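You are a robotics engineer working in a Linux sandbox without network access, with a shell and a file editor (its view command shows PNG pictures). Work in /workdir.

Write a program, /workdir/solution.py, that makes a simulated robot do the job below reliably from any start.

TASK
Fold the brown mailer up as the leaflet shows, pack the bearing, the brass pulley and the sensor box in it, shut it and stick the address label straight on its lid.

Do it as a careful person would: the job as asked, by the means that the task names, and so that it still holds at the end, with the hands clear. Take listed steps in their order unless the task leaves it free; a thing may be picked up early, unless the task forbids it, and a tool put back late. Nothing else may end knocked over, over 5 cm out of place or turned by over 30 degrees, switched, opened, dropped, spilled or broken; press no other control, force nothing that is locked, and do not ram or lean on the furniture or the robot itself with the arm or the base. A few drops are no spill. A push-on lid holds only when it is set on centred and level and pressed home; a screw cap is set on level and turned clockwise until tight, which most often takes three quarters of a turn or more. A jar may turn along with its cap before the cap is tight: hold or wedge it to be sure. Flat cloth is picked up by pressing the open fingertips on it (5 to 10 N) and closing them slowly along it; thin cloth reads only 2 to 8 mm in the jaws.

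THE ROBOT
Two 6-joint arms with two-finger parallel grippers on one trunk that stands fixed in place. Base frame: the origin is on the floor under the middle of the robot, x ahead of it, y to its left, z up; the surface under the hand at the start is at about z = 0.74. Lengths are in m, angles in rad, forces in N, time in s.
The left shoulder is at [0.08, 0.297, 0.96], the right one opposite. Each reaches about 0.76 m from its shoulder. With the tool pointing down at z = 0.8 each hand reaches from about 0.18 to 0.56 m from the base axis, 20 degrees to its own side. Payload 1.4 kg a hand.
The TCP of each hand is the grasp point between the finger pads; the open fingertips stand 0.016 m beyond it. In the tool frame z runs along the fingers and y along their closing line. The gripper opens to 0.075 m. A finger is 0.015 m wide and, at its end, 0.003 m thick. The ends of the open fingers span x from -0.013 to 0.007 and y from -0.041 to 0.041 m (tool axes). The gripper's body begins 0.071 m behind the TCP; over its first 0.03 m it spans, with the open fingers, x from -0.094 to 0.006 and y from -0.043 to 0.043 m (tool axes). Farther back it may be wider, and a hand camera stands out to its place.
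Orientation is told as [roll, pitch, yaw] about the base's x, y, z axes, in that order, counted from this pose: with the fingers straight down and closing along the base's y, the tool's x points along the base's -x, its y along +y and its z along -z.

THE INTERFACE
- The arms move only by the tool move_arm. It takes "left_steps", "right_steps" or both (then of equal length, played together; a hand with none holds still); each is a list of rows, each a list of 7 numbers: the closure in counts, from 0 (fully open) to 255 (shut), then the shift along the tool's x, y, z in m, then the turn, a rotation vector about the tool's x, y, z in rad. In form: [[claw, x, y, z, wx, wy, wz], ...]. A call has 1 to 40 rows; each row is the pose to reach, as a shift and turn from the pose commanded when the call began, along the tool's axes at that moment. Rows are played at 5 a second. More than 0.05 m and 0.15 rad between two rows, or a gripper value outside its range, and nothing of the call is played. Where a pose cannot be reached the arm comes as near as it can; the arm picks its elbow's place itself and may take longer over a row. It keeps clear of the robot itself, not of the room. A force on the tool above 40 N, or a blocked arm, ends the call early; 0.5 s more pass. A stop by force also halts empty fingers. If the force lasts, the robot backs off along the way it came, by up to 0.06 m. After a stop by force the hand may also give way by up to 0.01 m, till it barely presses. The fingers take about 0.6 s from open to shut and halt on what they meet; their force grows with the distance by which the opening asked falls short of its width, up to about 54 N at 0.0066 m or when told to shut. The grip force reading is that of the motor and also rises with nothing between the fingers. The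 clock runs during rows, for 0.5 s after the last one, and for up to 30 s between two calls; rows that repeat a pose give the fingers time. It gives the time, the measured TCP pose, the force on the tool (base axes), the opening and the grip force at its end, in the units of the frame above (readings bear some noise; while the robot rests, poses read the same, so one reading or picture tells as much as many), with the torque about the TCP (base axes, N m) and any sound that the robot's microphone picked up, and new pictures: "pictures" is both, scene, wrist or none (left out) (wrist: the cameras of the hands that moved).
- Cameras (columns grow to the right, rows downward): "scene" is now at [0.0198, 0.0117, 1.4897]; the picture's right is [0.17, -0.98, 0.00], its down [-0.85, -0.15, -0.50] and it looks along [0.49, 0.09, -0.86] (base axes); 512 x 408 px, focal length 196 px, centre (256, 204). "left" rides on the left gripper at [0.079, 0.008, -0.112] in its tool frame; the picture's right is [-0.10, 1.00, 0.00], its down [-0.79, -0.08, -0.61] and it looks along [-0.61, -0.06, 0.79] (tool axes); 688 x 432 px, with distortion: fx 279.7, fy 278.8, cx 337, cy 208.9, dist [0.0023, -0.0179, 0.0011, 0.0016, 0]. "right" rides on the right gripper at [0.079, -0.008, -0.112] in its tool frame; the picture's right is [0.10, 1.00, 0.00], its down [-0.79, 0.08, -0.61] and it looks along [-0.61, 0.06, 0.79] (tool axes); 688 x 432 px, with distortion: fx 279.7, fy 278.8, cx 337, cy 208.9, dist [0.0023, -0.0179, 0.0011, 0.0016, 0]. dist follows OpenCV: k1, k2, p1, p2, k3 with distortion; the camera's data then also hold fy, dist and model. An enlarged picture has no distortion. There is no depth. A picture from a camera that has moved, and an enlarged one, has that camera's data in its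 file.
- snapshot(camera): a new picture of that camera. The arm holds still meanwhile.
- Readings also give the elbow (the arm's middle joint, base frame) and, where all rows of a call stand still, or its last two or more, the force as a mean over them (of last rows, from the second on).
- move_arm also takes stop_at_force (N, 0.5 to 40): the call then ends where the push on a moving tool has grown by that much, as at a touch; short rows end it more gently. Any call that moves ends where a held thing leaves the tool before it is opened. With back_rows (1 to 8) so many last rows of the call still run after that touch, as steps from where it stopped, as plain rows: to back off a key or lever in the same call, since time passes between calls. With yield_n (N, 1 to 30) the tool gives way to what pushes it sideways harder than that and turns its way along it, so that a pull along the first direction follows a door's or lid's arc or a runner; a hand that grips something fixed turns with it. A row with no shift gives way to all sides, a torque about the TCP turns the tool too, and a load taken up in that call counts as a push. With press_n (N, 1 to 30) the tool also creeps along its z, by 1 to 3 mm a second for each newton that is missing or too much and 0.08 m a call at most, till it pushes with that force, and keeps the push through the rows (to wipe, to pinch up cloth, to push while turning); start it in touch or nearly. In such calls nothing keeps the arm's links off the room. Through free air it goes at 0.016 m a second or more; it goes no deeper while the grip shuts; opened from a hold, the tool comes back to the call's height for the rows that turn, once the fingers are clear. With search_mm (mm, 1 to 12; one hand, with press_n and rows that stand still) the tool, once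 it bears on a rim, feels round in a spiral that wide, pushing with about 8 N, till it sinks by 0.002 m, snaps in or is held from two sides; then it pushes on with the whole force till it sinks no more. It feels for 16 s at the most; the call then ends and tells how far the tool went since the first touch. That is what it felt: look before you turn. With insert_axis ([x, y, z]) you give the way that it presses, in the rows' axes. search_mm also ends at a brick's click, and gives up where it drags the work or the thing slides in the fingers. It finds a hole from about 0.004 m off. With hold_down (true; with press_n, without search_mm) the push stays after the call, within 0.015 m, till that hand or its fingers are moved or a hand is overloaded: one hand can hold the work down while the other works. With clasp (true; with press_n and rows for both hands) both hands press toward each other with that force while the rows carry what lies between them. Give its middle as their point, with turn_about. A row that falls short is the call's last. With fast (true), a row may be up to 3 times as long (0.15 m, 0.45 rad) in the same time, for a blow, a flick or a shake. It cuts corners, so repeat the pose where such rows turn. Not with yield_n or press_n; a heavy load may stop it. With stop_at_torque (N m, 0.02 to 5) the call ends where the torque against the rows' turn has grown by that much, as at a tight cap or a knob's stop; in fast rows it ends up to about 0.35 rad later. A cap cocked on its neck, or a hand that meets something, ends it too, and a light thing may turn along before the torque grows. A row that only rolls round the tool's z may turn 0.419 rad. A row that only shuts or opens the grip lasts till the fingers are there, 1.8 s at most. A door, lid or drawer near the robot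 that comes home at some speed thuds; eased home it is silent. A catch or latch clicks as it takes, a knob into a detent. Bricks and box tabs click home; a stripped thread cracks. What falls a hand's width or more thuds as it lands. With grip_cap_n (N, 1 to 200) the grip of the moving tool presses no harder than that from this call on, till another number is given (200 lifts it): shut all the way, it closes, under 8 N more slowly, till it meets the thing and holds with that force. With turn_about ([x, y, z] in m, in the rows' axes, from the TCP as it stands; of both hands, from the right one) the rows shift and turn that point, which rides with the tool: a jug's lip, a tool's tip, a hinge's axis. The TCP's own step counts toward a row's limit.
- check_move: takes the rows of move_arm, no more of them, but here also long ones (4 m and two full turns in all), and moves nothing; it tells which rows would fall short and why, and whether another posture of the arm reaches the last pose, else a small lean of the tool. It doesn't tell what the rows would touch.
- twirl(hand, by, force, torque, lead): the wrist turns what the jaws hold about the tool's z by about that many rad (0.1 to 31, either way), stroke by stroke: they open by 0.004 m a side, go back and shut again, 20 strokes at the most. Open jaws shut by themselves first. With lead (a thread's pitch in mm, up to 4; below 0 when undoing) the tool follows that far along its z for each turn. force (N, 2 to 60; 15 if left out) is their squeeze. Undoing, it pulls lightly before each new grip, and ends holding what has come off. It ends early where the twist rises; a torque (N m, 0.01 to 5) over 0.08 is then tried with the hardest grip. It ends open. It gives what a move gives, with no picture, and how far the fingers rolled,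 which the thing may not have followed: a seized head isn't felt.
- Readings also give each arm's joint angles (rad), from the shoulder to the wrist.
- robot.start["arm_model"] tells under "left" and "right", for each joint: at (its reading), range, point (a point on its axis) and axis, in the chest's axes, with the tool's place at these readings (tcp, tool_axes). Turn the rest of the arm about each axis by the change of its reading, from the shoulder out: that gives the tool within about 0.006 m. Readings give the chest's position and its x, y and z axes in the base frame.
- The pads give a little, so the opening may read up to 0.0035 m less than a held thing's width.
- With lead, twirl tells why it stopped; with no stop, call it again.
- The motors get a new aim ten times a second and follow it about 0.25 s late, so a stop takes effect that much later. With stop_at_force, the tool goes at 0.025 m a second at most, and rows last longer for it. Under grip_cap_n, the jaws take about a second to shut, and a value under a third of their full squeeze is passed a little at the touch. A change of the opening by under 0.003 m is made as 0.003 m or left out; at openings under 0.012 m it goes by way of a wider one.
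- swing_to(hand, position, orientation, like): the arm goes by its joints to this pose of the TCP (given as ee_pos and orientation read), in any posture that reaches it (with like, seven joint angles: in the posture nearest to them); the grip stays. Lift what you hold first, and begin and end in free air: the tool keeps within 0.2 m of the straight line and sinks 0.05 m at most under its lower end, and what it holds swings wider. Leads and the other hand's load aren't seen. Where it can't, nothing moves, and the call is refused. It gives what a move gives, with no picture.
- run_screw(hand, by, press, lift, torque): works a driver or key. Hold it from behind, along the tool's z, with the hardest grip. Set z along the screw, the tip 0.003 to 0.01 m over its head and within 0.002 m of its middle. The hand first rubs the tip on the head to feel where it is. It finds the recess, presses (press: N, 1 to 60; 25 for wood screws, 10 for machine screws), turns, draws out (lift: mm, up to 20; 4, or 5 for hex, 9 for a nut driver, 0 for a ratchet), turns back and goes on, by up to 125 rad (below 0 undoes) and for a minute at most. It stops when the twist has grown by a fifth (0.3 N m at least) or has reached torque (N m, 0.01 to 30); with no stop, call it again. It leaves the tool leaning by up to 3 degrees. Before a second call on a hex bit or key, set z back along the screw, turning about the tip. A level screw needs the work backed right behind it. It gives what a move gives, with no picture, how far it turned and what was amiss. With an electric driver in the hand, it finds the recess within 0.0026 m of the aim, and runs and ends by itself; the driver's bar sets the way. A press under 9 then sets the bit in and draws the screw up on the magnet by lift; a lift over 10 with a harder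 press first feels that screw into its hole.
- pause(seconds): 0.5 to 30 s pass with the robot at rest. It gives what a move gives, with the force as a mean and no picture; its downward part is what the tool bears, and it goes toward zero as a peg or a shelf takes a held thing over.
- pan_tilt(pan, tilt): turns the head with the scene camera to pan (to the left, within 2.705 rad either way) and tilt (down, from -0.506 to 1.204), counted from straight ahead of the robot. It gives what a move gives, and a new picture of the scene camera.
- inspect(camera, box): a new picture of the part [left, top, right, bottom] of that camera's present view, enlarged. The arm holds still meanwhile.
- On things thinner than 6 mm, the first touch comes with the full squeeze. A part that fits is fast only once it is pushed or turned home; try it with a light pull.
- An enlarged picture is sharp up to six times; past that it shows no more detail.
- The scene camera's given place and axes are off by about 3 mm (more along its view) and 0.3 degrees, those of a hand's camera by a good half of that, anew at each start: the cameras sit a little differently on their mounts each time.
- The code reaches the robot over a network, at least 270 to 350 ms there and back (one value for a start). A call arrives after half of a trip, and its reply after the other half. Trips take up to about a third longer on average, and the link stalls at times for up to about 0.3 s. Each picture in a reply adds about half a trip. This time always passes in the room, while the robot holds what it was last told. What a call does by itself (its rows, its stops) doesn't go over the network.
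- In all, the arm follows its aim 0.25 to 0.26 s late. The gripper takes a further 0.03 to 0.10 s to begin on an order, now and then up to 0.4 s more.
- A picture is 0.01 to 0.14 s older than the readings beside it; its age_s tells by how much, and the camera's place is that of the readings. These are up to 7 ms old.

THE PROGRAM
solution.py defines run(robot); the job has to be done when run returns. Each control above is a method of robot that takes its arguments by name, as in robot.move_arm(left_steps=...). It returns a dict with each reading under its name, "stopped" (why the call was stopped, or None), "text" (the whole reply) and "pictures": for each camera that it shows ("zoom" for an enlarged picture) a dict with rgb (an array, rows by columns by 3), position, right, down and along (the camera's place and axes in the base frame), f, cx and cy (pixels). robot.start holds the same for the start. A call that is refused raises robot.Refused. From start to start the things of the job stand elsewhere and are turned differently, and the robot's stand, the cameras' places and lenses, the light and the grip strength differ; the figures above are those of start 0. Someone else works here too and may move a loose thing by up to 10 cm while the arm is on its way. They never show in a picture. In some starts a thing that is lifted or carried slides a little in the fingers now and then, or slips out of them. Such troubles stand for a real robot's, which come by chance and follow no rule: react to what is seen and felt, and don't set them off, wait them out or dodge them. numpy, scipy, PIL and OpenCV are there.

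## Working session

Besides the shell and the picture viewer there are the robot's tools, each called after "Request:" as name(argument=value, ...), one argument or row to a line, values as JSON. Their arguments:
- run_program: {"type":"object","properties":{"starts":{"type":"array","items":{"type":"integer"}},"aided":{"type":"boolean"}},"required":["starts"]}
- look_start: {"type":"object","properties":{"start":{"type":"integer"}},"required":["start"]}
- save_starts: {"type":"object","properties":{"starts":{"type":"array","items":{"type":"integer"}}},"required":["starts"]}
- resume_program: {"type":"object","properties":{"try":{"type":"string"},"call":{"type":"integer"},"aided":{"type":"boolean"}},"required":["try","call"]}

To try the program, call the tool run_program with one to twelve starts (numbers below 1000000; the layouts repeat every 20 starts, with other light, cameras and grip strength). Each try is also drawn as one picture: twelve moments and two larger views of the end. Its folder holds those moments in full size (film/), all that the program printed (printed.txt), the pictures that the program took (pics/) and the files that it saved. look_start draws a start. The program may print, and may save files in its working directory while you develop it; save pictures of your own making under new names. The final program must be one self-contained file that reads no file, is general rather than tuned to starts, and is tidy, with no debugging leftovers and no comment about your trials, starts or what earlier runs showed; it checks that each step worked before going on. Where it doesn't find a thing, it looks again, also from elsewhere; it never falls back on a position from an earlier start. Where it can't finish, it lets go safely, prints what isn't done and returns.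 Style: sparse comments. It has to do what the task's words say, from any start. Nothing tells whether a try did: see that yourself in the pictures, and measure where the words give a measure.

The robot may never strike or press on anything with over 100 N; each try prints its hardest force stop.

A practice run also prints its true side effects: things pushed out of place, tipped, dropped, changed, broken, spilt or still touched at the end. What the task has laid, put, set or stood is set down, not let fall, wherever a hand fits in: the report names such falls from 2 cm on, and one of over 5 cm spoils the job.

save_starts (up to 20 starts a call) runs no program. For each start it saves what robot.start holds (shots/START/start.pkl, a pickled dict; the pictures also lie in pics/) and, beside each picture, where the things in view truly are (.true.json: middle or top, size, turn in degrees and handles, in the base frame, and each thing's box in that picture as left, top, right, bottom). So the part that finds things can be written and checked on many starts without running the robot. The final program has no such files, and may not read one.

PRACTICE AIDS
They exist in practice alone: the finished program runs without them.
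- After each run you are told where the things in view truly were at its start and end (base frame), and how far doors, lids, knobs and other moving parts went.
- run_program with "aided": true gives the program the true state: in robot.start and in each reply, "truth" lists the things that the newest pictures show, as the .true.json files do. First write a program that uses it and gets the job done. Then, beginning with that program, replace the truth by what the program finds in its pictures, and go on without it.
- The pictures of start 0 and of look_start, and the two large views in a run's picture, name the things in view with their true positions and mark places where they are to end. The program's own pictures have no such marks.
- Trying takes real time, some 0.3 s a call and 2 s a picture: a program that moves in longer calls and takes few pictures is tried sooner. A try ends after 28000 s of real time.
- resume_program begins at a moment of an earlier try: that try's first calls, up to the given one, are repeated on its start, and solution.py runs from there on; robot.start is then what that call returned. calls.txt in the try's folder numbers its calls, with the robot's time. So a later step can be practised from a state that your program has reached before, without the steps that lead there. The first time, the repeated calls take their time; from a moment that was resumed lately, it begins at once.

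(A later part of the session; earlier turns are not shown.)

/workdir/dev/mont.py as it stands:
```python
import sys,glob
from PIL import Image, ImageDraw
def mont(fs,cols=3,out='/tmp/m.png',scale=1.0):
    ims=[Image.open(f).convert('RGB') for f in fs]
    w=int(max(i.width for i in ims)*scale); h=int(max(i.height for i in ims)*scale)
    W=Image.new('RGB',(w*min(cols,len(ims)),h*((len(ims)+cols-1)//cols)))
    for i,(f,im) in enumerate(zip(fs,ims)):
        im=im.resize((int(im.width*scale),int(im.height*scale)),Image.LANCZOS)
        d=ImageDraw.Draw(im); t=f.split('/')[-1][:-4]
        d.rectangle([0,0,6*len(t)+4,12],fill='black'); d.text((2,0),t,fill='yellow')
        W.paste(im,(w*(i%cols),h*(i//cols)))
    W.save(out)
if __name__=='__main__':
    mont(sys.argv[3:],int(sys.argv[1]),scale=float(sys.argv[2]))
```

```bash
cd /workdir && for s in 60 64 67 76; do ./lg 088_start$s '' | cut -c1-230; done
```

```text
## 088_start60
 4 look (314 124 -90) seen 1.00 err(-4 4 -0.4) | 
 6 bearing 0.94 (355 445) err(-3 3) tilt 0 
 6 pulley 0.85 (541 388) err(-3 4) tilt 0 
 6 sensor box 0.89 (590 259) err(-4 2 0) tilt 0 
 6 label 0.93 (505 -256) err(-5 5 0) tilt 0 
== survey: call 7 sim 23 real 49
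cal [3, 3] [ 1.8 -3. 3.6 -2.8 1.5 -0. ] [-0.4 2.5 -3.1 5.6 -2.3 -2.9] [3.6 6.5 0. ]
== cal: call 10 sim 36 real 95
places {'walls': '350 50 -90', 'right': '405 90 -90', 'left': '405 -10 -90', 'lid': '410 15 -90'} space 18 18 18 pivot 391 50 leaflet 688 64 -96 edges 200 648
== plan: call 10 sim 36 real 102
 12 sensor box 0.77 (611 267) err(17 10 1) tilt 0 space 19 grip [55. 28. 0. 0.08]
 14 sensor box 1.07 (590 259) err(-4 2 0) tilt 0 
 17 sensor box 0.78 (611 266) err(17 9 0) tilt 0 space 19 grip [55. 28. 0. 0.08]
 19 sensor box 1.07 (590 259) err(-4 2 0) tilt 0 
 21 sensor box 0.77 (611 266) err(17 9 0) tilt 0 space 19 grip [55. 28. 0. 0.08]
 23 sensor box 1.07 (590 259) err(-4 2 0) tilt 0 
 25 sensor box 0.77 (611 267) err(17 10 1) tilt 0 space 19 grip [55. 28. 0. 0.08]
 27 sensor box 1.07 (590 259) err(-4 2 0) tilt 0 
 29 sensor box 0.77 (611 266) err(17 9 0) tilt 0 space 19 grip [55. 28. 0. 0.08]
 31 sensor box 1.07 (590 259) err(-4 2 0) tilt 0 
 33 sensor box 0.77 (611 266) err(17 9 0) tilt 0 space 19 grip [55. 28. 0. 0.08]
 35 sensor box 1.07 (590 259) err(-4 2 0) tilt 0 
FAILED the sensor box cannot be picked up
## 088_start64
 4 look (414 143 -146) seen 0.98 err(0 -1 0.1) | 
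 9 bearing 0.80 (241 221) err(1 -1) tilt 0 
 9 pulley 0.57 (537 260) err(199 -104) tilt 0 
FAILED the pulley cannot be found
## 088_start67
 4 look (343 -94 57) seen 0.78 err(-2 -2 -0.1) | 
 9 bearing 0.88 (295 188) err(-1 -2) tilt 0 
 9 pulley 0.51 (367 321) err(0 -2) tilt 0 
FAILED the pulley cannot be found
## 088_start76
 4 look (450 124 160) seen 0.85 err(3 -4 0.0) | 
 6 bearing 0.77 (316 409) err(4 -4) tilt 0 
 6 pulley 0.79 (402 364) err(5 -5) tilt 0 
 6 sensor box 0.87 (499 349) err(4 -5 0) tilt 0 
 6 label 0.93 (410 -208) err(3 -2 0) tilt 0 
== survey: call 7 sim 20 real 58
cal [3, 3] [ 0.3 -0.4 0.1 0.4 -0.1 0.7] [-0.5 0.2 0.1 2.3 -1.7 -1.5] [6.7 1. 0.6]
== cal: call 10 sim 32 real 87
places {'walls': '340 90 -90', 'right': '375 170 -90', 'left': '405 90 -90', 'lid': '410 15 -90'} space 18 18 18 pivot 381 100 leaflet 772 12 -106 edges 208 648
== plan: call 10 sim 32 real 93
 12 bearing 0.91 (319 414) err(7 1) tilt 0 space 33 grip [ 0. 15. 0. 0.08]
 17 [56] shut: l(-223 -226 5) e(0 0 -1) g46 F(-1 0 2)
 19 [58] lifted: l(-223 -226 42) e(0 0 0) g46 F(0 0 -2)
 21 [67] parked [0.34 0.46] True: l(-219 -278 43) e(1 -1 2) g46 F(1 -1 -1)
 24 pulley 0.63 (405 367) err(8 -2) tilt 0 space 40 grip [ 0. 15. 0. 0.08]
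 29 [84] shut: l(-127 -213 4) e(-1 0 -2) g39 F(0 -1 0)
 31 [87] lifted: l(-128 -212 41) e(-2 1 -1) g39 F(-2 2 -2)
!! stopped in row 7 (left hand): the held thing left the tool; the commanded pose is now the 6 of 10 []
 33 [100] parked [0.56 0.46] False: l(-59 -280 55) e(0 0 0) g0 F(0 1 0)
 44 bearing 0.97 (337 453) err(4 -6) tilt 0 
 44 pulley 0.63 (441 370) err(4 -5) tilt 0 
 44 sensor box 1.04 (499 349) err(3 -5 0) tilt 0 
 47 pulley 0.56 (445 373) err(8 -2) tilt 0 space 23 grip [ 0. 15. 0. 0.08]
 52 [130] shut: l(-91 -230 4) e(0 1 -2) g39 F(-1 1 0)
 54 [133] lifted: l(-91 -231 42) e(0 1 0) g39 F(0 1 -2)
 56 [146] parked [0.44 0.46] True: l(-125 -312 41) e(1 0 -1) g39 F(-3 3 0)
 61 bearing 1.00 (337 453) err(4 -6) tilt 0 
 61 pulley 0.90 (438 455) err(4 -6) tilt 0 
 61 sensor box 1.06 (499 349) err(3 -5 0) tilt 0 
== clear: call 62 sim 157 real 305
 64 look (450 124 160) seen 0.85 err(3 -4 0.0) | 
 64 [160] cage 22 turn 70 of 110 [(array([-138, -58]), (0, 34)), (array([ 79, 206]), (0, 0))]:
 67 [172] landed: l(152 -72 6) e(0 0 2) g0 F(-5 -1 7) r(96 218 2) e(0 1 2) g0 F(1 0 5)
 68 [174] seated: l(147 -64 6) e(9 -6 1) g0 F(6 -3 3) r(85 212 3) e(6 6 0) g0 F(4 4 4)
 69 [179] slid: l(-96 -110 6) e(6 7 1) g0 F(2 0 3) r(-52 186 2) e(20 8 0) g0 F(6 4 4)
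 70 [180] trimmed: l(-101 -112 5) e(6 11 1) g0 F(3 -1 2) r(-65 177 2) e(18 5 0) g0 F(4 4 4)
 73 look (352 150 -134) seen 0.91 err(4 -3 -0.0) | 
 73 [187] cage 25 turn 44 of 44 [(array([-138, -58]), (0, 0)), (array([138, 58]), (0, 0))]:
 77 [200] landed: l(153 -72 2) e(0 0 2) g0 F(0 -1 5) r(152 72 3) e(0 0 3) g0 F(-3 0 7)
 78 [202] seated: l(136 -56 2) e(-2 2 0) g0 F(2 -3 3) r(145 65 4) e(7 7 1) g0 F(4 3 4)
 79 [205] slid: l(20 -100 2) e(12 5 1) g0 F(4 -1 2) r(128 163 2) e(17 -7 0) g0 F(4 -2 4)
 80 [206] trimmed: l(15 -101 2) e(17 8 1) g0 F(6 0 3) r(126 166 2) e(28 -9 1) g0 F(5 -2 5)
 83 look (338 90 -94) seen 0.93 err(4 -3 -0.5) | 
 83 [213] space 9:
== blank: call 84 sim 215 real 400
cal [6, 6] [ 0. -1.2 1.6 -0.5 0. 0.9] [ 0. 0.9 -0.9 2.7 -1.9 -0.9] [ 9. -2.8 1.7]
== cal2: call 87 sim 228 real 427
 89 look (337 90 -95) seen 0.85 err(3 -3 -0.6) front=5 right front ear=2 | 
 89 [234] space 7:
 91 [244] edge: r(94 -66 13) e(-4 3 -1) g70 F(6 0 -1) l(40 -23 6) e(4 1 0) g0 F(1 0 25)
!! 5 of 15 ["rightn: row 7 (row 7: the arm would meet the robot's body; short by 0.005 m and 0.0 rad)"]
 93 [250] ear pinched: r(127 -87 26) e(1 0 -4) g40 F(2 -2 1) l(40 -23 6) e(4 1 0) g0 F(0 0 26)
 94 [253] lifted: r(67 -4 71) e(-31 52 30) g0 F(1 -1 0) l(40 -23 6) e(4 1 0) g0 F(1 1 25) 
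 98 look (337 91 -95) seen 0.74 err(3 -2 -0.0) front=5 right front ear=1 | 
 98 [259] space 8:
100 [270] edge: r(93 -64 10) e(-5 5 -4) g70 F(5 0 -2) l(39 -24 6) e(3 0 0) g0 F(0 1 22)
!! 5 of 15 ["rightn: row 7 (row 7: the arm would meet the robot's body; short by 0.007 m and 0.0 rad)"]
102 [275] ear pinched: r(126 -85 24) e(0 2 -5) g43 F(0 0 1) l(39 -24 6) e(3 0 0) g0 F(0 0 22)
103 [278] lifted: r(66 -3 68) e(-31 53 28) g0 F(1 -2 0) l(40 -24 6) e(4 0 0) g0 F(0 1 21) rfe=48
107 look (336 92 -95) seen 0.75 err(3 -3 -0.4) front=4 right front ear=34 | 
107 [284] space 5:
109 [295] edge: r(57 -56 23) e(-41 12 9) g70 F(-1 1 -1) l(40 -24 6) e(4 0 0) g0 F(0 2 23)
111 [302] edge: r(58 -57 22) e(-40 12 9) g70 F(0 1 -2) l(40 -24 6) e(4 0 0) g0 F(-1 1 23)
113 [309] edge: r(58 -57 21) e(-40 12 8) g70 F(0 0 -2) l(40 -24 6) e(4 0 0) g0 F(0 1 23)
115 [316] edge: r(60 -58 21) e(-38 11 8) g70 F(0 1 -1) l(40 -24 6) e(4 0 0) g0 F(0 0 23)
117 [323] edge: r(58 -57 22) e(-40 12 9) g70 F(-1 1 -3) l(40 -23 6) e(4 1 0) g0 F(-1 1 23)
!! 4 of 15 ["rightn: row 6 (row 6: the arm would meet the robot's body; short by 0.004 m and 0.0 rad)"]
119 [328] ear pinched: r(125 -87 29) e(-1 0 -22) g49 F(1 -3 2) l(40 -23 6) e(4 1 0) g0 F(-1 1 22)
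!! -1 of 12 ["rightn: row 1 (row 1: the arm would meet the robot's body; short by 0.021 m and 0.035 rad)"]
120 [330] lifted: r(125 -88 27) e(-1 -1 -25) g25 F(-1 1 -1) l(40 -23 6) e(4 1 0) g0 F(-1 2 23) rfe=41
!! stopped in row 5 (left hand): the force on the tool passed its limit at 40 N (the readings 4 of 10 []
125 look (337 87 -105) seen 0.75 err(2 -4 -0.2) front=4 right front ear=46 | 
129 look (338 87 -105) seen 0.89 err(3 -4 -0.3) | 
129 [348] cage 25 turn 15 of 15 [(array([-138, -58]), (0, 0)), (array([138, 58]), (0, 0))]:
133 [360] landed: l(152 -72 2) e(0 0 2) g0 F(-1 0 2) r(151 73 1) e(-2 0 1) g0 F(0 0 5)
134 [362] seated: l(135 -51 3) e(-3 7 1) g0 F(2 -1 0) r(140 61 2) e(2 3 1) g0 F(3 1 3)
135 [364] slid: l(117 -93 2) e(-4 -2 1) g0 F(1 1 2) r(128 81 2) e(13 -13 1) g0 F(4 -3 4)
136 [365] trimmed: l(118 -100 3) e(-6 -10 1) g0 F(0 0 0) r(111 94 2) e(7 -9 1) g0 F(8 -5 3)
139 look (338 92 -89) seen 0.88 err(3 -4 0.1) | 
139 [372] space 19:
141 look (337 92 -89) seen 0.92 err(2 -4 0.1) front=4 right front ear=46 | rfe=48
141 [378] space 19:
143 [390] edge: r(60 -58 26) e(-38 11 12) g70 F(0 0 0) l(40 -26 6) e(4 -2 0) g0 F(0 0 21)
145 [397] edge: r(59 -56 27) e(-39 13 13) g70 F(0 0 -2) l(40 -26 6) e(4 -2 0) g0 F(-1 1 22)
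147 [404] edge: r(59 -57 27) e(-39 11 13) g70 F(2 -1 -1) l(40 -26 6) e(4 -2 0) g0 F(1 0 22)
149 [411] edge: r(59 -57 27) e(-39 12 13) g70 F(0 0 -2) l(40 -26 6) e(4 -2 0) g0 F(0 0 20)
151 [418] edge: r(60 -56 27) e(-38 13 13) g70 F(0 1 1) l(40 -26 6) e(4 -2 0) g0 F(-1 0 22)
153 [427] ear pinched: r(96 -88 18) e(0 0 1) g2 F(0 -1 1) l(40 -26 6) e(4 -2 0) g0 F(-1 1 21)
154 [430] lifted: r(97 -50 43) e(0 7 2) g3 F(6 -6 -3) l(42 -25 8) e(6 -1 2) g0 F(2 1 24) fw=52 lbe=2.6 low=2.8 rfe=45
FAILED the front wall does not stay up
```

```bash
cd /workdir && ./lg 088_start63 '' | sed -n '/== ears2/,/== side2/p' | cut -c1-150; for s in 61 73 69 71; do ./lg 088_start$s '' | sed -n '/== flap/,$p' | cut -c1-170 | sed -E 's/ (rlw|rfe|lfe|rbe|lbe|riw|liw|row|low|rwt|lwt)=-?[0-9.]+//g'; done
```

```text
== ears2: call 143 sim 415 real 1007
145 [423] edge: l(161 -27 13) e(-4 0 0) g71 F(5 1 -1) r(87 -23 24) e(2 -3 -3) g8 F(-2 0 13)
146 [426] top bent: l(76 -26 42) e(5 1 1) g71 F(3 -2 1) lbe=90 lfe=88 liw=28 lwt=107 rbe=90 rfe=90 riw=105 row=90 rwt=75
148 [429] top free: l(164 -21 111) e(-1 -1 0) g74 F(1 -4 0)
149 look (404 -11 -89) seen 0.61 err(2 5 0.0) left top=43 | bw=89 fw=89 liw=13 rbe=90 rfe=90 riw=105 rlw=-2.0 row=90 rwt=75
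151 [440] side up: l(56 -27 71) e(-4 -3 4) g74 F(4 -2 0)
153 [445] light: l(76 -19 23) e(-9 1 2) g21 F(-3 0 3) lbe=89 lfe=89 liw=62 low=89 lwt=98 rbe=90 rfe=90 riw=104 row=90 rwt=76
155 [450] dragged: l(74 -21 21) e(-11 -1 0) g21 F(1 -1 0) lbe=89 lfe=89 liw=62 low=89 lwt=98 rbe=90 rfe=90 riw=104 row=90 rwt=76
!! 2 of 6 ['left : row 4 (row 4: the arm would meet the other arm; short by 0.007 m and 0.105 rad)']
157 [452] rolled: l(76 -23 21) e(-15 -3 -1) g23 F(1 -1 11) lbe=93 lfe=93 liw=69 low=91 lwt=91 rbe=90 rfe=90 riw=104 row=90 rwt=76
!! -1 of 8 ['left : row 1 (row 1: the arm would meet the other arm; short by 0.018 m and 0.052 rad)']
159 [454] rolled back: l(76 -23 21) e(-15 -3 -1) g23 F(1 -1 10) lbe=94 lfe=94 liw=69 low=91 lwt=91 rbe=90 rfe=90 riw=104 row=90 rwt=76
161 [458] hard: l(84 -23 20) e(-8 -3 -2) g12 F(4 -5 14) CLICK lbe=90 lfe=90 liw=96 low=90 lwt=84 rbe=90 rfe=90 riw=104 row=90 rwt=76
== side2: call 163 sim 461 real 1141
== flap: call 279 sim 711 real 1531
280 [718] flap squeezed: r(-9 39 136) e(1 2 3) g25 F(1 -1 2)
281 [721] lowered: r(-12 -25 87) e(-2 -5 -4) g25 F(-1 0 4)
282 [724] entered: r(-11 -37 65) e(-1 -4 -2) g27 F(-1 0 1) fw=90 llw=103 lid=76 tf=117
284 [726] unrolled: r(-3 -60 59) e(7 -7 -8) g56 F(0 -1 1) fw=89 llw=103 lid=88 tf=92
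286 [729] home: r(-2 -64 50) e(8 -9 3) g55 F(5 -4 19) fw=89 llw=103 lid=92 tf=88
288 [733] off: r(-8 -54 146) e(2 1 -3) g56 F(-1 -1 -2)
291 look (404 -4 -88) seen 0.98 err(1 -3 -0.0) | llw=103
292 look (405 -6 -87) seen 0.80 err(2 -5 0.4) lid=89 |
== shut: call 292 sim 741 real 1599
294 look (445 15 -92) seen 0.99 err(1 -2 -0.1) |
== shove: call 295 sim 752 real 1614
295 [753] slope 20 room 26:
299 [761] at label: r(348 4 73) e(0 0 -1) g28 F(0 0 0)
302 [768] label up: r(349 -13 132) e(1 3 -2) g0 F(1 1 -3)
== label: call 302 sim 767 real 1638
308 [778] label down: r(17 -26 71) e(-1 0 3) g0 F(-1 0 1)
310 [786] label free: r(16 -63 71) e(-2 1 -2) g12 F(-3 1 0) l(-14 22 61) e(4 0 2) g0 F(-1 0 14)
== lay: call 314 sim 794 real 1719
320 look (443 14 -92) seen 0.98 err(2 -3 -0.5) | 
321 stuck label 0.80 (437 -5) err(3 -3 0) tilt 3 at [20. -4.] askew -1.5
== rub: call 322 sim 825 real 1782
== flap: call 283 sim 719 real 1633
284 [725] flap squeezed: r(-7 37 136) e(3 -1 -1) g25 F(1 0 2)
285 [728] lowered: r(-5 -22 86) e(5 -2 -9) g25 F(1 -1 4)
286 [730] entered: r(-6 -33 64) e(4 0 -7) g26 F(0 1 1) fw=90 llw=150 lid=78 tf=131
288 [733] unrolled: r(-3 -59 62) e(7 -6 -9) g56 F(1 -1 1) fw=89 llw=103 lid=85 tf=94
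290 [736] home: r(-1 -62 51) e(9 -7 0) g56 F(4 -4 18) fw=89 llw=103 lid=92 tf=88
292 [740] off: r(-9 -56 150) e(1 0 -3) g56 F(0 1 -1)
294 look (404 11 -90) seen 0.98 err(3 3 0.3) | llw=103
295 look (401 7 -91) seen 0.72 err(0 -1 -0.1) lid=111 |
== shut: call 295 sim 746 real 1702
297 look (445 17 -89) seen 0.96 err(3 3 0.0) | llw=103
== shove: call 298 sim 758 real 1716
298 [759] slope 20 room 8:
302 [767] at label: r(265 -92 74) e(0 1 0) g28 F(-1 0 -2)
305 [774] label up: r(256 -106 135) e(2 3 0) g0 F(-1 1 -1)
== label: call 305 sim 774 real 1742
310 [783] label down: r(17 -23 78) e(-1 3 10) g0 F(3 0 3)
312 [792] label free: r(18 -63 74) e(0 1 0) g12 F(-4 2 -2) l(-16 23 54) e(2 1 0) g0 F(-1 0 10)
== lay: call 316 sim 799 real 1823
321 look (445 17 -89) seen 0.99 err(3 3 -0.4) | 
322 stuck label 0.76 (447 -2) err(5 2 0) tilt 3 at [19. 1.] askew -0.6
== rub: call 323 sim 829 real 1879
== flap: call 288 sim 732 real 1642
289 [743] flap squeezed: r(-8 42 145) e(2 0 5) g26 F(1 -1 0)
290 [746] lowered: r(-3 -19 92) e(7 1 -5) g26 F(2 1 3)
291 [748] entered: r(-3 -28 77) e(7 5 4) g27 F(1 -1 6) fw=90 llw=103 lid=68 tf=8
293 [751] unrolled: r(-10 -53 72) e(0 0 -1) g56 F(2 -1 2) fw=89 llw=103 lid=78 tf=-25
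295 [753] home: r(-7 -55 57) e(3 1 3) g56 F(3 -2 15) fw=90 llw=103 lid=89 tf=-34
297 [757] off: r(-8 -57 149) e(2 -1 -5) g56 F(0 0 -2)
300 look (410 17 -88) seen 1.00 err(-5 -5 0.1) | llw=103
301 look (409 21 -88) seen 0.68 err(-6 -1 0.2) lid=52 | llw=103
305 look (410 21 -89) seen 1.00 err(-5 -6 -0.2) | llw=103
306 look (409 25 -89) seen 0.70 err(-6 -2 0.1) lid=53 | llw=103
== shut: call 306 sim 783 real 1750
308 look (447 19 -91) seen 0.99 err(-5 -5 0.1) | llw=103
== shove: call 309 sim 795 real 1771
309 [795] slope 20 room 39:
312 [803] at label: r(452 -23 74) e(0 0 0) g28 F(0 1 1)
315 [810] label up: r(445 -39 132) e(1 3 -3) g0 F(1 0 -1)
== label: call 315 sim 809 real 1795
!! 13 of 18 ['rightn: row 15 (row 15: the arm would meet the other arm; short by 0.028 m and 0.035 rad)']
!! -1 of 3 ['rightn: row 1 (row 1: the arm would meet the other arm; short by 0.032 m and 0.035 rad)']
!! -1 of 1 ['rightn: row 1 (row 1: the arm would meet the other arm; short by 0.012 m and 0.035 rad)']
!! -1 of 1 ['rightn: row 1 (row 1: the arm would meet the other arm; short by 0.009 m and 0.035 rad)']
!! -1 of 27 ['rightn: row 1 (row 1: the arm would meet the other arm; short by 0.011 m and 0.035 rad)']
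322 [819] label down: r(92 29 134) e(2 -1 -5) g0 F(2 0 1)
!! 0 of 20 ['left : row 2 (row 2: the arm would meet the other arm; short by 0.024 m and 0.14 rad)']
!! -1 of 34 ['rightn: row 1 (row 1: the arm would meet the other arm; short by 0.01 m and 0.035 rad)']
324 [821] label free: r(92 29 134) e(2 -1 -5) g0 F(2 -1 0) l(166 -21 109) e(1 -1 -1) g0 F(-1 0 0)
== lay: call 329 sim 830 real 1860
335 look (381 3 -81) seen 1.00 err(-4 -5 -0.3) | 
336 stuck label 0.28 (388 -58) err(134 406 10) tilt 90 at [62. -2.] askew -89.7
== rub: call 337 sim 863 real 1951
== flap: call 285 sim 732 real 1610
286 [738] flap squeezed: r(-10 37 141) e(0 0 7) g27 F(0 0 4)
287 [742] lowered: r(-13 -25 85) e(-3 -5 -8) g26 F(-2 0 3)
288 [743] entered: r(-10 -40 58) e(0 -7 -10) g25 F(-1 1 -1) fw=90 llw=103 lid=82 tf=96
290 [746] unrolled: r(-2 -60 56) e(8 -7 -12) g56 F(3 -3 3) fw=89 lid=90 tf=90
292 [749] home: r(-1 -62 50) e(9 -7 1) g56 F(6 -5 21) fw=89 lid=92 tf=88
294 [753] off: r(-9 -56 144) e(1 0 -7) g56 F(1 -1 -2)
297 look (408 7 -90) seen 1.00 err(4 3 0.0) | llw=103
298 look (407 4 -89) seen 0.79 err(3 0 0.7) lid=102 |
== shut: call 298 sim 761 real 1671
300 look (445 16 -91) seen 0.99 err(5 4 0.3) |
== shove: call 301 sim 773 real 1686
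301 [773] slope 25 room 8:
305 [782] at label: r(440 84 74) e(1 0 0) g28 F(0 1 0)
308 [788] label up: r(446 67 131) e(-1 2 -3) g0 F(1 2 -4)
== label: call 308 sim 788 real 1711
!! 14 of 18 ['rightn: row 16 (row 16: the arm would meet the other arm; short by 0.012 m and 0.035 rad)']
!! 0 of 3 ['rightn: row 2 (row 2: the arm would meet the other arm; short by 0.026 m and 0.052 rad)']
!! -1 of 18 ['rightn: row 1 (row 1: the arm would meet the other arm; short by 0.005 m and 0.017 rad)']
315 [799] label down: r(56 8 121) e(1 0 1) g0 F(1 -1 1)
!! -1 of 20 ['left : row 1 (row 1: the arm would meet the other arm; short by 0.003 m and 0.017 rad)']
!! -1 of 25 ['rightn: row 1 (row 1: the arm would meet the other arm; short by 0.005 m and 0.0 rad)']
317 [801] label free: r(56 8 121) e(0 0 1) g0 F(2 0 0) l(168 -18 110) e(0 0 0) g0 F(1 -1 0)
== lay: call 322 sim 810 real 1761
328 look (444 16 -92) seen 0.99 err(5 4 0.5) | 
329 stuck label 0.27 (421 -32) err(170 434 27) tilt 91 at [ 49. -22.] askew -87.5
== rub: call 330 sim 842 real 1836
```

```bash
cd /workdir && for s in 62 66 69 61; do echo "# $s"; ./lg 088_start$s '' | sed -n '/== sensor/,/== shut/p' | cut -c1-190 | sed -E 's/ (rfe|lfe|rbe|lbe|riw|liw|row|low|rwt|lwt)=-?[0-9.]+//g'; done; ls runs/088_start64/pics runs/088_start67/pics
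```

```text
# 62
== sensor: call 270 sim 678 real 1402
272 [691] lid held: l(55 55 105) e(-1 2 -3) g2 F(0 5 6)
273 [695] wing over: r(52 48 105) e(0 -5 -1) g54 F(2 -7 0) l(55 54 104) e(-1 1 -4) g2 F(0 3 7)
275 [700] wing free: r(164 -20 109) e(-1 0 0) g0 F(0 4 0) l(55 54 104) e(-1 1 -4) g2 F(1 1 7)
276 look (412 3 -90) seen 0.90 err(-1 1 -0.2) right wing=82 | bw=90 rlw=85
277 [708] flap pinched: l(56 50 104) e(-1 1 -4) g2 F(1 2 6) r(-8 50 164) e(2 -1 1) g2 F(2 -5 9)
279 [713] wing over: l(51 55 109) e(-1 2 1) g54 F(3 1 0) r(-8 50 164) e(2 0 1) g2 F(0 -1 10)
280 [716] wing squeezed: l(53 50 102) e(1 -2 -6) g6 F(0 0 7) r(-8 51 164) e(2 0 1) g2 F(0 -1 10) bw=90 llw=172 rlw=85
== wings: call 282 sim 718 real 1498
287 [725] flap 20 r 35 give 1 force 7.0: r(-9 65 184) e(1 0 -3) g54 F(2 2 -1) l(53 51 101) e(1 -1 -7) g6 F(1 -12 7)
288 [726] flap 35 r 34 give 2 force 7.4: r(-9 57 179) e(1 -2 -3) g54 F(1 5 2) l(53 50 102) e(1 -1 -7) g6 F(0 -6 6)
289 [728] flap 64 r 38 give 2 force 7.1: r(-9 42 168) e(1 -10 -7) g54 F(-2 9 4) l(53 50 102) e(1 -2 -6) g6 F(0 -1 6)
290 [729] flap 96 r 46 give 3 force 5.9: r(-5 31 147) e(5 -10 -14) g54 F(-1 1 4) l(52 50 102) e(0 -2 -6) g6 F(2 2 6)
291 [732] flap held: r(-1 32 142) e(9 -6 9) g47 F(0 2 7) l(52 51 102) e(0 0 -6) g6 F(0 1 5) bw=90 llw=172 rlw=85 tf=82
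== flap: call 293 sim 733 real 1543
294 [740] flap squeezed: r(-4 34 141) e(6 -4 8) g47 F(1 0 3)
295 [743] lowered: r(-6 -23 94) e(4 -2 3) g47 F(2 -3 4)
296 [745] entered: r(-8 -28 84) e(2 5 17) g47 F(1 -3 6) fw=90 llw=103 lid=55 rlw=88 tf=81
298 [748] unrolled: r(-3 -62 60) e(7 -9 -6) g56 F(0 -1 2) fw=90 lid=86 rlw=89 tf=40
300 [750] home: r(-4 -62 56) e(6 -7 9) g56 F(3 -5 19) fw=90 lid=87 rlw=89 tf=27
302 [754] off: r(-6 -60 143) e(4 -4 -5) g56 F(0 -2 -2)
304 look (430 18 -88) seen 0.95 err(0 1 -0.4) | llw=103 rlw=88
305 look (430 13 -88) seen 0.66 err(0 -4 0.0) lid=55 | llw=103 rlw=88
309 look (459 28 -94) seen 0.97 err(1 0 -0.4) | llw=103 rlw=88 tf=53
310 look (457 24 -93) seen 0.71 err(-1 -4 -0.0) lid=55 | llw=103 rlw=88
== shut: call 310 sim 779 real 1643
# 66
== sensor: call 260 sim 662 real 1356
262 [675] lid held: l(57 54 101) e(1 1 -7) g2 F(0 2 7)
263 [680] wing over: r(50 48 112) e(-2 -5 2) g54 F(1 2 0) l(57 54 101) e(1 1 -7) g2 F(1 2 6)
265 [685] wing free: r(165 -19 112) e(0 1 1) g0 F(2 -2 0) l(57 54 101) e(1 1 -7) g2 F(0 1 7)
266 look (397 9 -92) seen 0.86 err(-3 -2 0.1) right wing=81 | bw=90 rlw=84
267 [692] flap pinched: l(57 53 101) e(1 1 -7) g2 F(0 1 5) r(-6 53 168) e(4 3 2) g2 F(1 0 8)
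269 [698] wing over: l(51 54 104) e(-1 1 -4) g54 F(1 -5 0) r(-6 50 168) e(4 0 2) g2 F(2 -2 8)
270 [700] wing squeezed: l(52 49 101) e(0 -3 -7) g6 F(0 -1 6) r(-7 52 167) e(3 1 2) g2 F(2 -1 9) bw=90 llw=172 rlw=84
== wings: call 272 sim 703 real 1465
277 [710] flap 19 r 34 give -1 force 7.0: r(-7 68 187) e(3 3 -3) g53 F(0 9 2) l(53 49 101) e(1 -2 -8) g6 F(0 -10 7)
278 [712] flap 27 r 34 give -1 force 7.5: r(-6 64 185) e(4 1 -1) g53 F(1 9 6) l(53 49 101) e(1 -2 -8) g6 F(0 -9 7)
279 [713] flap 48 r 33 give -1 force 8.1: r(-7 55 176) e(3 -4 -5) g53 F(0 7 4) l(53 49 101) e(1 -2 -8) g6 F(2 -9 7)
280 [715] flap 89 r 47 give -2 force 7.2: r(-5 34 155) e(5 -17 -16) g54 F(-1 3 4) l(53 50 101) e(1 -2 -8) g6 F(2 -3 6)
281 [716] flap 127 r 56 give -1 force 6.0: r(7 36 121) e(17 -9 -26) g54 F(0 0 1) l(51 50 101) e(-1 -2 -7) g6 F(0 -1 6)
282 [719] flap held: r(3 40 130) e(13 -1 -6) g34 F(1 1 2) l(52 51 101) e(0 -1 -7) g6 F(-1 1 6) bw=90 llw=172 rlw=84 tf=44
== flap: call 284 sim 720 real 1512
285 [727] flap squeezed: r(-1 40 132) e(9 0 -3) g33 F(0 1 2)
286 [730] lowered: r(1 -21 90) e(11 -1 -4) g33 F(0 -1 4)
287 [732] entered: r(-1 -34 72) e(9 -1 2) g33 F(0 -3 8) fw=90 llw=103 lid=68 rlw=88 tf=15
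289 [735] unrolled: r(-6 -55 69) e(4 -1 0) g56 F(1 1 5) fw=89 llw=103 lid=79 rlw=88 tf=-30
291 [738] home: r(-3 -57 56) e(7 -2 6) g56 F(4 -2 18) fw=90 llw=103 lid=89 rlw=89 tf=-38
293 [742] off: r(-4 -55 149) e(6 1 -3) g55 F(1 1 0)
295 look (398 13 -92) seen 0.95 err(-2 -2 -0.0) | llw=103 rlw=88
296 look (398 11 -92) seen 0.66 err(-2 -4 -0.0) lid=56 | llw=103 rlw=88
300 look (398 23 -94) seen 0.99 err(-2 -1 0.1) | llw=103 rlw=88
301 look (398 20 -94) seen 0.72 err(-2 -4 0.1) lid=57 | llw=103 rlw=88
== shut: call 301 sim 767 real 1618
# 69
== sensor: call 263 sim 672 real 1474
265 [685] lid held: l(59 55 101) e(3 2 -7) g2 F(2 -1 8)
266 [689] wing over: r(50 47 113) e(-2 -6 0) g55 F(2 -7 -1) l(59 55 101) e(3 2 -6) g2 F(1 2 5)
268 [695] wing free: r(165 -19 114) e(0 1 -1) g0 F(1 -6 0) l(58 55 101) e(2 2 -6) g2 F(1 3 7)
269 look (407 4 -91) seen 0.72 err(-4 -4 0.3) right wing=83 | bw=90 rlw=84
270 [702] flap pinched: l(59 52 101) e(2 1 -7) g2 F(2 1 7) r(-8 52 172) e(2 1 2) g2 F(3 -5 6)
272 [707] wing over: l(50 50 105) e(-2 -3 -3) g54 F(1 -4 0) r(-8 46 171) e(2 -4 2) g2 F(1 0 7)
273 [710] wing squeezed: l(53 48 99) e(1 -4 -9) g6 F(-1 -2 7) r(-8 49 171) e(2 -2 2) g2 F(1 0 8) bw=90 llw=172 rlw=84
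== wings: call 275 sim 712 real 1582
280 [720] flap 17 r 33 give 1 force 7.0: r(-9 68 189) e(1 3 -4) g53 F(1 8 2) l(54 49 100) e(2 -3 -8) g6 F(0 -8 6)
281 [721] flap 22 r 32 give 1 force 7.8: r(-9 65 188) e(1 3 0) g53 F(1 9 5) l(54 49 100) e(2 -3 -8) g6 F(1 -7 7)
282 [723] flap 65 r 45 give 0 force 8.8: r(-11 37 177) e(-1 -23 -10) g53 F(-1 6 4) l(54 49 99) e(2 -3 -8) g6 F(-1 -8 6)
283 [724] flap 85 r 55 give -5 force 7.6: r(-6 29 163) e(4 -13 -3) g54 F(2 1 9) l(54 53 99) e(2 1 -8) g6 F(-1 0 6)
284 [726] flap 114 r 53 give -5 force 6.8: r(0 35 137) e(10 -12 -16) g54 F(2 -7 5) l(53 53 99) e(1 2 -8) g6 F(-1 2 6)
!! stopped in row 6 (right hand): the held thing left the tool; the commanded pose is now the 5 of 7 []
286 [730] flap held: r(-8 44 146) e(2 2 7) g26 F(2 -2 1) l(53 51 99) e(1 -1 -9) g6 F(-1 3 7) bw=89 llw=172 rlw=84 tf=27
== flap: call 288 sim 732 real 1642
289 [743] flap squeezed: r(-8 42 145) e(2 0 5) g26 F(1 -1 0)
290 [746] lowered: r(-3 -19 92) e(7 1 -5) g26 F(2 1 3)
291 [748] entered: r(-3 -28 77) e(7 5 4) g27 F(1 -1 6) fw=90 llw=103 lid=68 rlw=88 tf=8
293 [751] unrolled: r(-10 -53 72) e(0 0 -1) g56 F(2 -1 2) fw=89 llw=103 lid=78 rlw=88 tf=-25
295 [753] home: r(-7 -55 57) e(3 1 3) g56 F(3 -2 15) fw=90 llw=103 lid=89 rlw=89 tf=-34
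297 [757] off: r(-8 -57 149) e(2 -1 -5) g56 F(0 0 -2)
300 look (410 17 -88) seen 1.00 err(-5 -5 0.1) | llw=103 rlw=88
301 look (409 21 -88) seen 0.68 err(-6 -1 0.2) lid=52 | llw=103 rlw=88
305 look (410 21 -89) seen 1.00 err(-5 -6 -0.2) | llw=103 rlw=88
306 look (409 25 -89) seen 0.70 err(-6 -2 0.1) lid=53 | llw=103 rlw=88
== shut: call 306 sim 783 real 1750
# 61
== sensor: call 253 sim 651 real 1378
255 [664] lid held: l(58 52 106) e(2 -1 -5) g2 F(1 2 9)
256 [668] wing over: r(52 50 105) e(0 -3 -1) g54 F(2 -3 0) l(58 51 106) e(2 -2 -5) g2 F(0 1 7)
258 [673] wing free: r(166 -21 107) e(1 -1 -2) g0 F(0 0 0) l(58 52 106) e(2 -1 -5) g2 F(0 0 7)
259 look (406 -4 -89) seen 0.78 err(0 -3 -0.2) right wing=82 | bw=90 rlw=84
260 [681] flap pinched: l(58 50 106) e(2 -2 -5) g2 F(0 2 8) r(-8 53 162) e(2 3 -2) g2 F(0 -2 8)
262 [686] wing over: l(52 50 108) e(0 -3 -3) g54 F(2 -4 1) r(-8 51 162) e(2 1 -1) g2 F(0 1 9)
263 [689] wing squeezed: l(52 45 103) e(0 -6 -8) g5 F(-1 -3 5) r(-9 51 162) e(1 0 -1) g2 F(0 0 9) bw=91 llw=172 rlw=84
== wings: call 265 sim 691 real 1473
270 [698] flap 25 r 37 give 2 force 7.0: r(-10 61 185) e(0 -5 -2) g54 F(1 6 2) l(53 47 103) e(1 -5 -9) g5 F(0 -8 6)
271 [700] flap 43 r 37 give 3 force 6.8: r(-10 51 178) e(0 -4 -4) g54 F(-1 8 3) l(53 46 103) e(1 -5 -9) g5 F(-1 -7 8)
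272 [701] flap 62 r 36 give 3 force 6.1: r(-10 43 169) e(0 -3 -4) g54 F(0 5 3) l(53 46 103) e(1 -6 -9) g5 F(-2 -9 8)
273 [703] flap 76 r 33 give 4 force 5.4: r(-10 43 160) e(0 2 -2) g54 F(-2 8 4) l(52 45 103) e(0 -6 -8) g5 F(-2 -3 6)
274 [704] flap 89 r 31 give 5 force 5.2: r(-9 44 152) e(1 2 0) g54 F(1 2 5) l(52 45 103) e(0 -7 -8) g5 F(0 0 7)
275 [706] flap 101 r 28 give 5 force 5.3: r(-8 46 146) e(2 5 2) g54 F(0 1 5) l(52 45 103) e(0 -7 -8) g5 F(1 1 6)
!! stopped in row 6 (right hand): the held thing left the tool; the commanded pose is now the 5 of 7 []
277 [710] flap held: r(-9 39 136) e(1 2 3) g25 F(1 0 1) l(52 45 103) e(0 -7 -8) g5 F(0 -1 6) bw=90 llw=172 rlw=84 tf=134
== flap: call 279 sim 711 real 1531
280 [718] flap squeezed: r(-9 39 136) e(1 2 3) g25 F(1 -1 2)
281 [721] lowered: r(-12 -25 87) e(-2 -5 -4) g25 F(-1 0 4)
282 [724] entered: r(-11 -37 65) e(-1 -4 -2) g27 F(-1 0 1) fw=90 llw=103 lid=76 rlw=88 tf=117
284 [726] unrolled: r(-3 -60 59) e(7 -7 -8) g56 F(0 -1 1) fw=89 llw=103 lid=88 rlw=89 tf=92
286 [729] home: r(-2 -64 50) e(8 -9 3) g55 F(5 -4 19) fw=89 llw=103 lid=92 rlw=89 tf=88
288 [733] off: r(-8 -54 146) e(2 1 -3) g56 F(-1 -1 -2)
291 look (404 -4 -88) seen 0.98 err(1 -3 -0.0) | llw=103 rlw=89
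292 look (405 -6 -87) seen 0.80 err(2 -5 0.4) lid=89 | rlw=89
== shut: call 292 sim 741 real 1599
runs/088_start64/pics:
000_left.json
000_left.png
000_right.json
000_right.png
000_scene.json
000_scene.png
002_scene.json
002_scene.png
003_zoom.json
003_zoom.png
004_zoom.json
004_zoom.png
005_zoom.json
005_zoom.png
007_zoom.json
007_zoom.png
009_zoom.json
009_zoom.png
010_zoom.json
010_zoom.png
011_zoom.json
011_zoom.png
013_scene.json
013_scene.png

runs/088_start67/pics:
000_left.json
000_left.png
000_right.json
000_right.png
000_scene.json
000_scene.png
002_scene.json
002_scene.png
003_zoom.json
003_zoom.png
004_zoom.json
004_zoom.png
005_zoom.json
005_zoom.png
006_zoom.json
006_zoom.png
008_zoom.json
008_zoom.png
009_zoom.json
009_zoom.png
010_zoom.json
010_zoom.png
012_scene.json
012_scene.png
```

```bash
cd /workdir && ./lg 088_start65 '' | sed -n '/== back/,$p' | cut -c1-170; ./lg 088 'edge' | grep -E '##|r\(1[4-9]|l\(1[4-9]' | cut -c1-100;  grep -n "def press_side" -A14 src_old4/c_fold.py; grep -h "top bent" runs/0[5-8]*/log.txt | grep -E 'iw=' | sed -E 's/ (bw|fw|rw|lw|tf|lid|rfe|lfe|rbe|lbe|lww|rww|rlw)=-?[0-9.]+//g' | tr -s ' ' | cut -c1-120 | sort -u | head -70
```

```text
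== back: call 125 sim 353 real 674
127 look (413 30 -90) seen 0.68 err(-3 0 0.1) back=82 lid=1 | bw=82 fw=85 lbe=-12
== take: call 128 sim 365 real 698
130 [370] ear over: r(87 23 17) e(2 6 -3) g0 F(2 0 0)
131 [372] ear free: r(145 29 64) e(1 4 -7) g0 F(0 4 -2)
133 [379] ear over: r(48 -44 13) e(-4 -10 -4) g0 F(1 1 1)
134 [381] ear free: r(136 -13 63) e(-2 7 -3) g0 F(-1 4 -1)
136 [386] ear over: r(47 55 34) e(-5 18 12) g0 F(2 -2 1)
137 [389] ear free: r(139 29 69) e(0 7 -3) g0 F(-1 1 -1)
139 look (413 29 -90) seen 0.76 err(-3 -1 0.0) back=66 lid=2 right wing=-4 | fw=85 lbe=-12 rfe=88
141 [401] ear down: r(83 29 27) e(-2 4 -2) g2 F(0 2 13)
142 [404] let go: r(80 3 77) e(-5 7 -4) g30 F(0 1 -1)
144 look (413 30 -90) seen 0.77 err(-4 0 0.1) back=80 lid=0 right wing=-3 | fw=85 lbe=-12 rfe=88 rlw=-2.3
== ears1: call 145 sim 409 real 819
147 [417] edge: r(162 -26 9) e(-4 1 -4) g71 F(4 -1 -3) l(60 -58 27) e(3 3 -2) g2 F(1 -1 18)
148 [421] top bent: r(69 -25 40) e(-1 2 0) g70 F(1 -1 1) fw=85 rbe=88 rfe=88 riw=124 rlw=-2.3 rwt=21
150 [423] top free: r(164 -18 107) e(-1 2 -3) g73 F(2 -5 0)
151 look (414 29 -90) seen 0.66 err(-3 -1 0.2) right top=45 | fw=85 lbe=-12 rfe=88 riw=65 rlw=-2.3 rwt=9
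153 [434] side up: r(58 -19 65) e(-3 5 1) g74 F(4 -2 1)
155 [440] light: r(76 -16 13) e(-9 4 -6) g24 F(-2 2 0) bw=80 fw=85 rbe=90 rfe=90 riw=128 row=90 rwt=31
157 [444] dragged: r(80 -23 6) e(-5 -3 -14) g15 F(-2 4 -4) bw=80 fw=85 rbe=90 rfe=90 riw=124 row=90 rwt=49
159 [447] rolled: r(90 -27 9) e(-7 -7 -11) g22 F(4 -3 8) bw=80 fw=86 rbe=90 rfe=90 riw=122 row=90 rwt=58
!! stopped in row 4 (right hand): the held thing left the tool; the commanded pose is now the 3 of 8 []
162 [452] rolled back: r(85 -28 5) e(0 -8 -14) g9 F(-1 1 2) bw=80 fw=86 rbe=90 rfe=90 riw=120 row=90 rwt=60
164 [456] hard: r(88 -28 12) e(-4 -8 -7) g12 F(7 -3 14) bw=81 fw=86 low=2.9 rbe=90 rfe=90 riw=116 row=90 rwt=63
!! stopped in row 7 (right hand): the held thing left the tool; the commanded pose is now the 6 of 9 []
167 [461] hard back: r(85 -33 5) e(0 -13 -15) g9 F(1 0 1) bw=81 fw=86 rbe=90 rfe=90 riw=119 row=90 rwt=61
169 [464] dragged again: r(84 -31 6) e(-1 -11 -13) g9 F(-3 4 -4) bw=81 fw=86 rbe=90 rfe=90 riw=119 row=90 rwt=61
FAILED a side wall does not latch
## 088_start60
## 088_start61
122 [365] edge: r(161 -29 13) e(-5 -1 0) g71 F(2 1 -2) l(62 -58 24) e(4 -3 -6) g2 F(0 -2 17)
128 [381] edge: r(160 -29 12) e(-6 -1 0) g71 F(4 -1 0) l(62 -58 23) e(4 -3 -6) g2 F(2 -1 17)
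162 [468] edge: l(161 -27 12) e(-4 1 -3) g71 F(3 0 -2) r(86 -25 23) e(2 -4 -2) g8 F(-1 0 13)
## 088_start62
136 [396] edge: r(163 -28 10) e(-3 0 -2) g70 F(4 -2 -1) l(59 -57 27) e(3 1 -2) g3 F(0 -1 19)
176 [492] edge: l(163 -28 12) e(-3 -1 -1) g70 F(4 -1 -1) r(88 -21 22) e(4 -3 -3) g9 F(-2 1 13)
## 088_start63
 99 [308] edge: r(161 -28 11) e(-5 -1 -2) g70 F(2 4 -3) l(59 -58 26) e(2 0 -3) g3 F(0 0 16)
105 [324] edge: r(159 -29 11) e(-7 -1 -3) g71 F(5 -1 -1) l(59 -58 26) e(2 0 -3) g3 F(1 -1 17)
145 [423] edge: l(161 -27 13) e(-4 0 0) g71 F(5 1 -1) r(87 -23 24) e(2 -3 -3) g8 F(-2 0 13)
## 088_start64
## 088_start65
147 [417] edge: r(162 -26 9) e(-4 1 -4) g71 F(4 -1 -3) l(60 -58 27) e(3 3 -2) g2 F(1 -1 18)
## 088_start66
129 [378] edge: r(162 -31 12) e(-4 -4 -2) g71 F(4 0 -1) l(62 -52 25) e(4 -4 -4) g2 F(1 -1 19)
163 [466] edge: l(161 -26 13) e(-4 2 -2) g70 F(3 0 -1) r(89 -21 28) e(-1 0 1) g9 F(-1 0 14)
## 088_start67
## 088_start69
125 [381] edge: r(163 -34 16) e(-3 -6 -1) g70 F(4 0 -1) l(65 -52 24) e(4 -6 -6) g3 F(1 0 17)
165 [479] edge: l(166 -27 12) e(1 0 -1) g70 F(4 1 -2) r(89 -20 31) e(3 -2 -1) g9 F(-1 1 14)
## 088_start71
125 [377] edge: r(162 -29 13) e(-3 -1 -1) g71 F(3 -1 -2) l(59 -56 28) e(3 -1 -2) g3 F(1 0 17)
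165 [475] edge: l(162 -29 13) e(-4 -2 -1) g70 F(3 2 0) r(87 -22 25) e(1 -3 -2) g9 F(-2 1 12)
## 088_start73
120 [371] edge: r(163 -29 12) e(-3 -2 -3) g70 F(4 0 -1) l(63 -54 26) e(2 -2 -4) g3 F(1 -1 17)
161 [469] edge: l(163 -28 13) e(-2 -1 0) g70 F(3 -1 -2) r(91 -25 26) e(2 -5 -2) g8 F(-1 1 13)
## 088_start76
324:    def press_side(self, h, u):
325-        """Presses the top of a side wall down with a fingertip."""
326-        a, via = self.aim(h, (u, -6, 56), (90, 4, 4)), self.aim(h, (85, -26, 85), (60, 8, 24))
327-        self.arms.go({h: [via, a.but(Z * 0.025), a.but(Z * 0.012)]})
328-        self.arms.settle(h)
329-        way = [a.but(Z * z * MM) for z in (7, 3, 0)] + [a.but(push=-Z * f) for f in (2, 5, 10, 15, 20, 24, 27, 27)]
330-        self.arms.go({h: way}, resume=0)
331-        self.note('top pressed', h, look=(85, 0))
332-        self.arms.go({h: [a, a.but(Z * 0.025), via]})
333-
334-    def on_side(self, h, gap=0, down=0, z=26, out=0):
335-        return self.aim(h, (85 - out / 2, -20, z), (0, out, 22), gap, (0, 0, -down))
336-
337-    def hold_side(self, h, box=None):
338-        """Grips a finished side wall, slides the mailer to a new place and presses it down there."""
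100 [312] top bent: r(73 -28 37) e(3 -1 -4) g70 F(2 -2 0) riw=2.4 rwt=3.2
105 [312] top bent: r(73 -27 41) e(3 0 0) g70 F(0 0 2) riw=126 rwt=21
106 [328] top bent: r(78 -27 41) e(8 0 0) g70 F(2 0 2) riw=27 rwt=106
110 [346] top bent: r(78 -26 40) e(7 1 -1) g70 F(2 0 1) riw=33 rwt=105
112 [342] top bent: r(79 -28 42) e(9 -1 0) g71 F(3 -1 1) riw=27 rwt=107
118 [339] top bent: r(80 -31 38) e(10 -4 -2) g70 F(2 0 1) riw=25 row=2.6 rwt=110
121 [341] top bent: r(73 -31 44) e(2 -4 2) g70 F(1 0 2) riw=124 rwt=19
121 [374] top bent: r(79 -26 42) e(9 1 -1) g70 F(2 0 2) riw=30 rwt=106
126 [380] top bent: r(79 -28 42) e(9 -1 1) g70 F(2 0 2) riw=30 rwt=103
126 [384] top bent: r(79 -31 44) e(9 -4 -1) g70 F(4 -3 2) riw=25 row=3.7 rwt=112
129 [384] top bent: r(81 -28 42) e(11 -1 2) g70 F(2 0 2) riw=26 rwt=101
130 [382] top bent: r(79 -28 41) e(8 -1 0) g71 F(2 -1 2) riw=25 rwt=110
137 [400] top bent: r(80 -26 39) e(10 1 0) g70 F(2 -2 1) riw=43 rwt=92
146 [426] top bent: l(76 -26 42) e(5 1 1) g71 F(3 -2 1) liw=28 lwt=107 riw=105 row=90 rwt=75
148 [421] top bent: r(69 -25 40) e(-1 2 0) g70 F(1 -1 1) riw=124 rwt=21
149 [420] top bent: l(77 -28 40) e(7 -1 0) g70 F(2 -1 2) liw=22 lwt=113 riw=102 row=90 rwt=78
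152 [453] top bent: r(75 -24 48) e(4 3 6) g70 F(3 -1 1) riw=22 row=3.9 rwt=110
162 [472] top bent: l(76 -26 41) e(6 1 1) g70 F(3 1 1) liw=24 low=2.8 lwt=111 riw=101 row=90 rwt=79
163 [471] top bent: l(79 -25 39) e(9 2 -3) g70 F(2 0 2) liw=28 lwt=108 riw=106 row=90 rwt=74
164 [469] top bent: l(82 -24 40) e(12 3 -2) g70 F(3 -1 1) liw=25 lwt=105 riw=101 row=90 rwt=79
166 [478] top bent: l(77 -27 41) e(7 0 1) g70 F(3 -3 3) liw=26 lwt=109 riw=101 row=90 rwt=79
166 [483] top bent: l(78 -28 39) e(7 0 -1) g70 F(3 -2 1) liw=25 low=5 lwt=114 riw=102 row=90 rwt=79
177 [495] top bent: l(77 -25 42) e(7 2 2) g70 F(2 -1 2) liw=26 low=2.3 lwt=108 riw=104 row=90 rwt=77
```

```bash
cd /workdir && python3 dev/mont.py 2 1.0 runs/088_start64/pics/005_zoom.png runs/088_start64/pics/009_zoom.png runs/088_start67/pics/005_zoom.png runs/088_start67/pics/008_zoom.png
```

```text
(no output)
```

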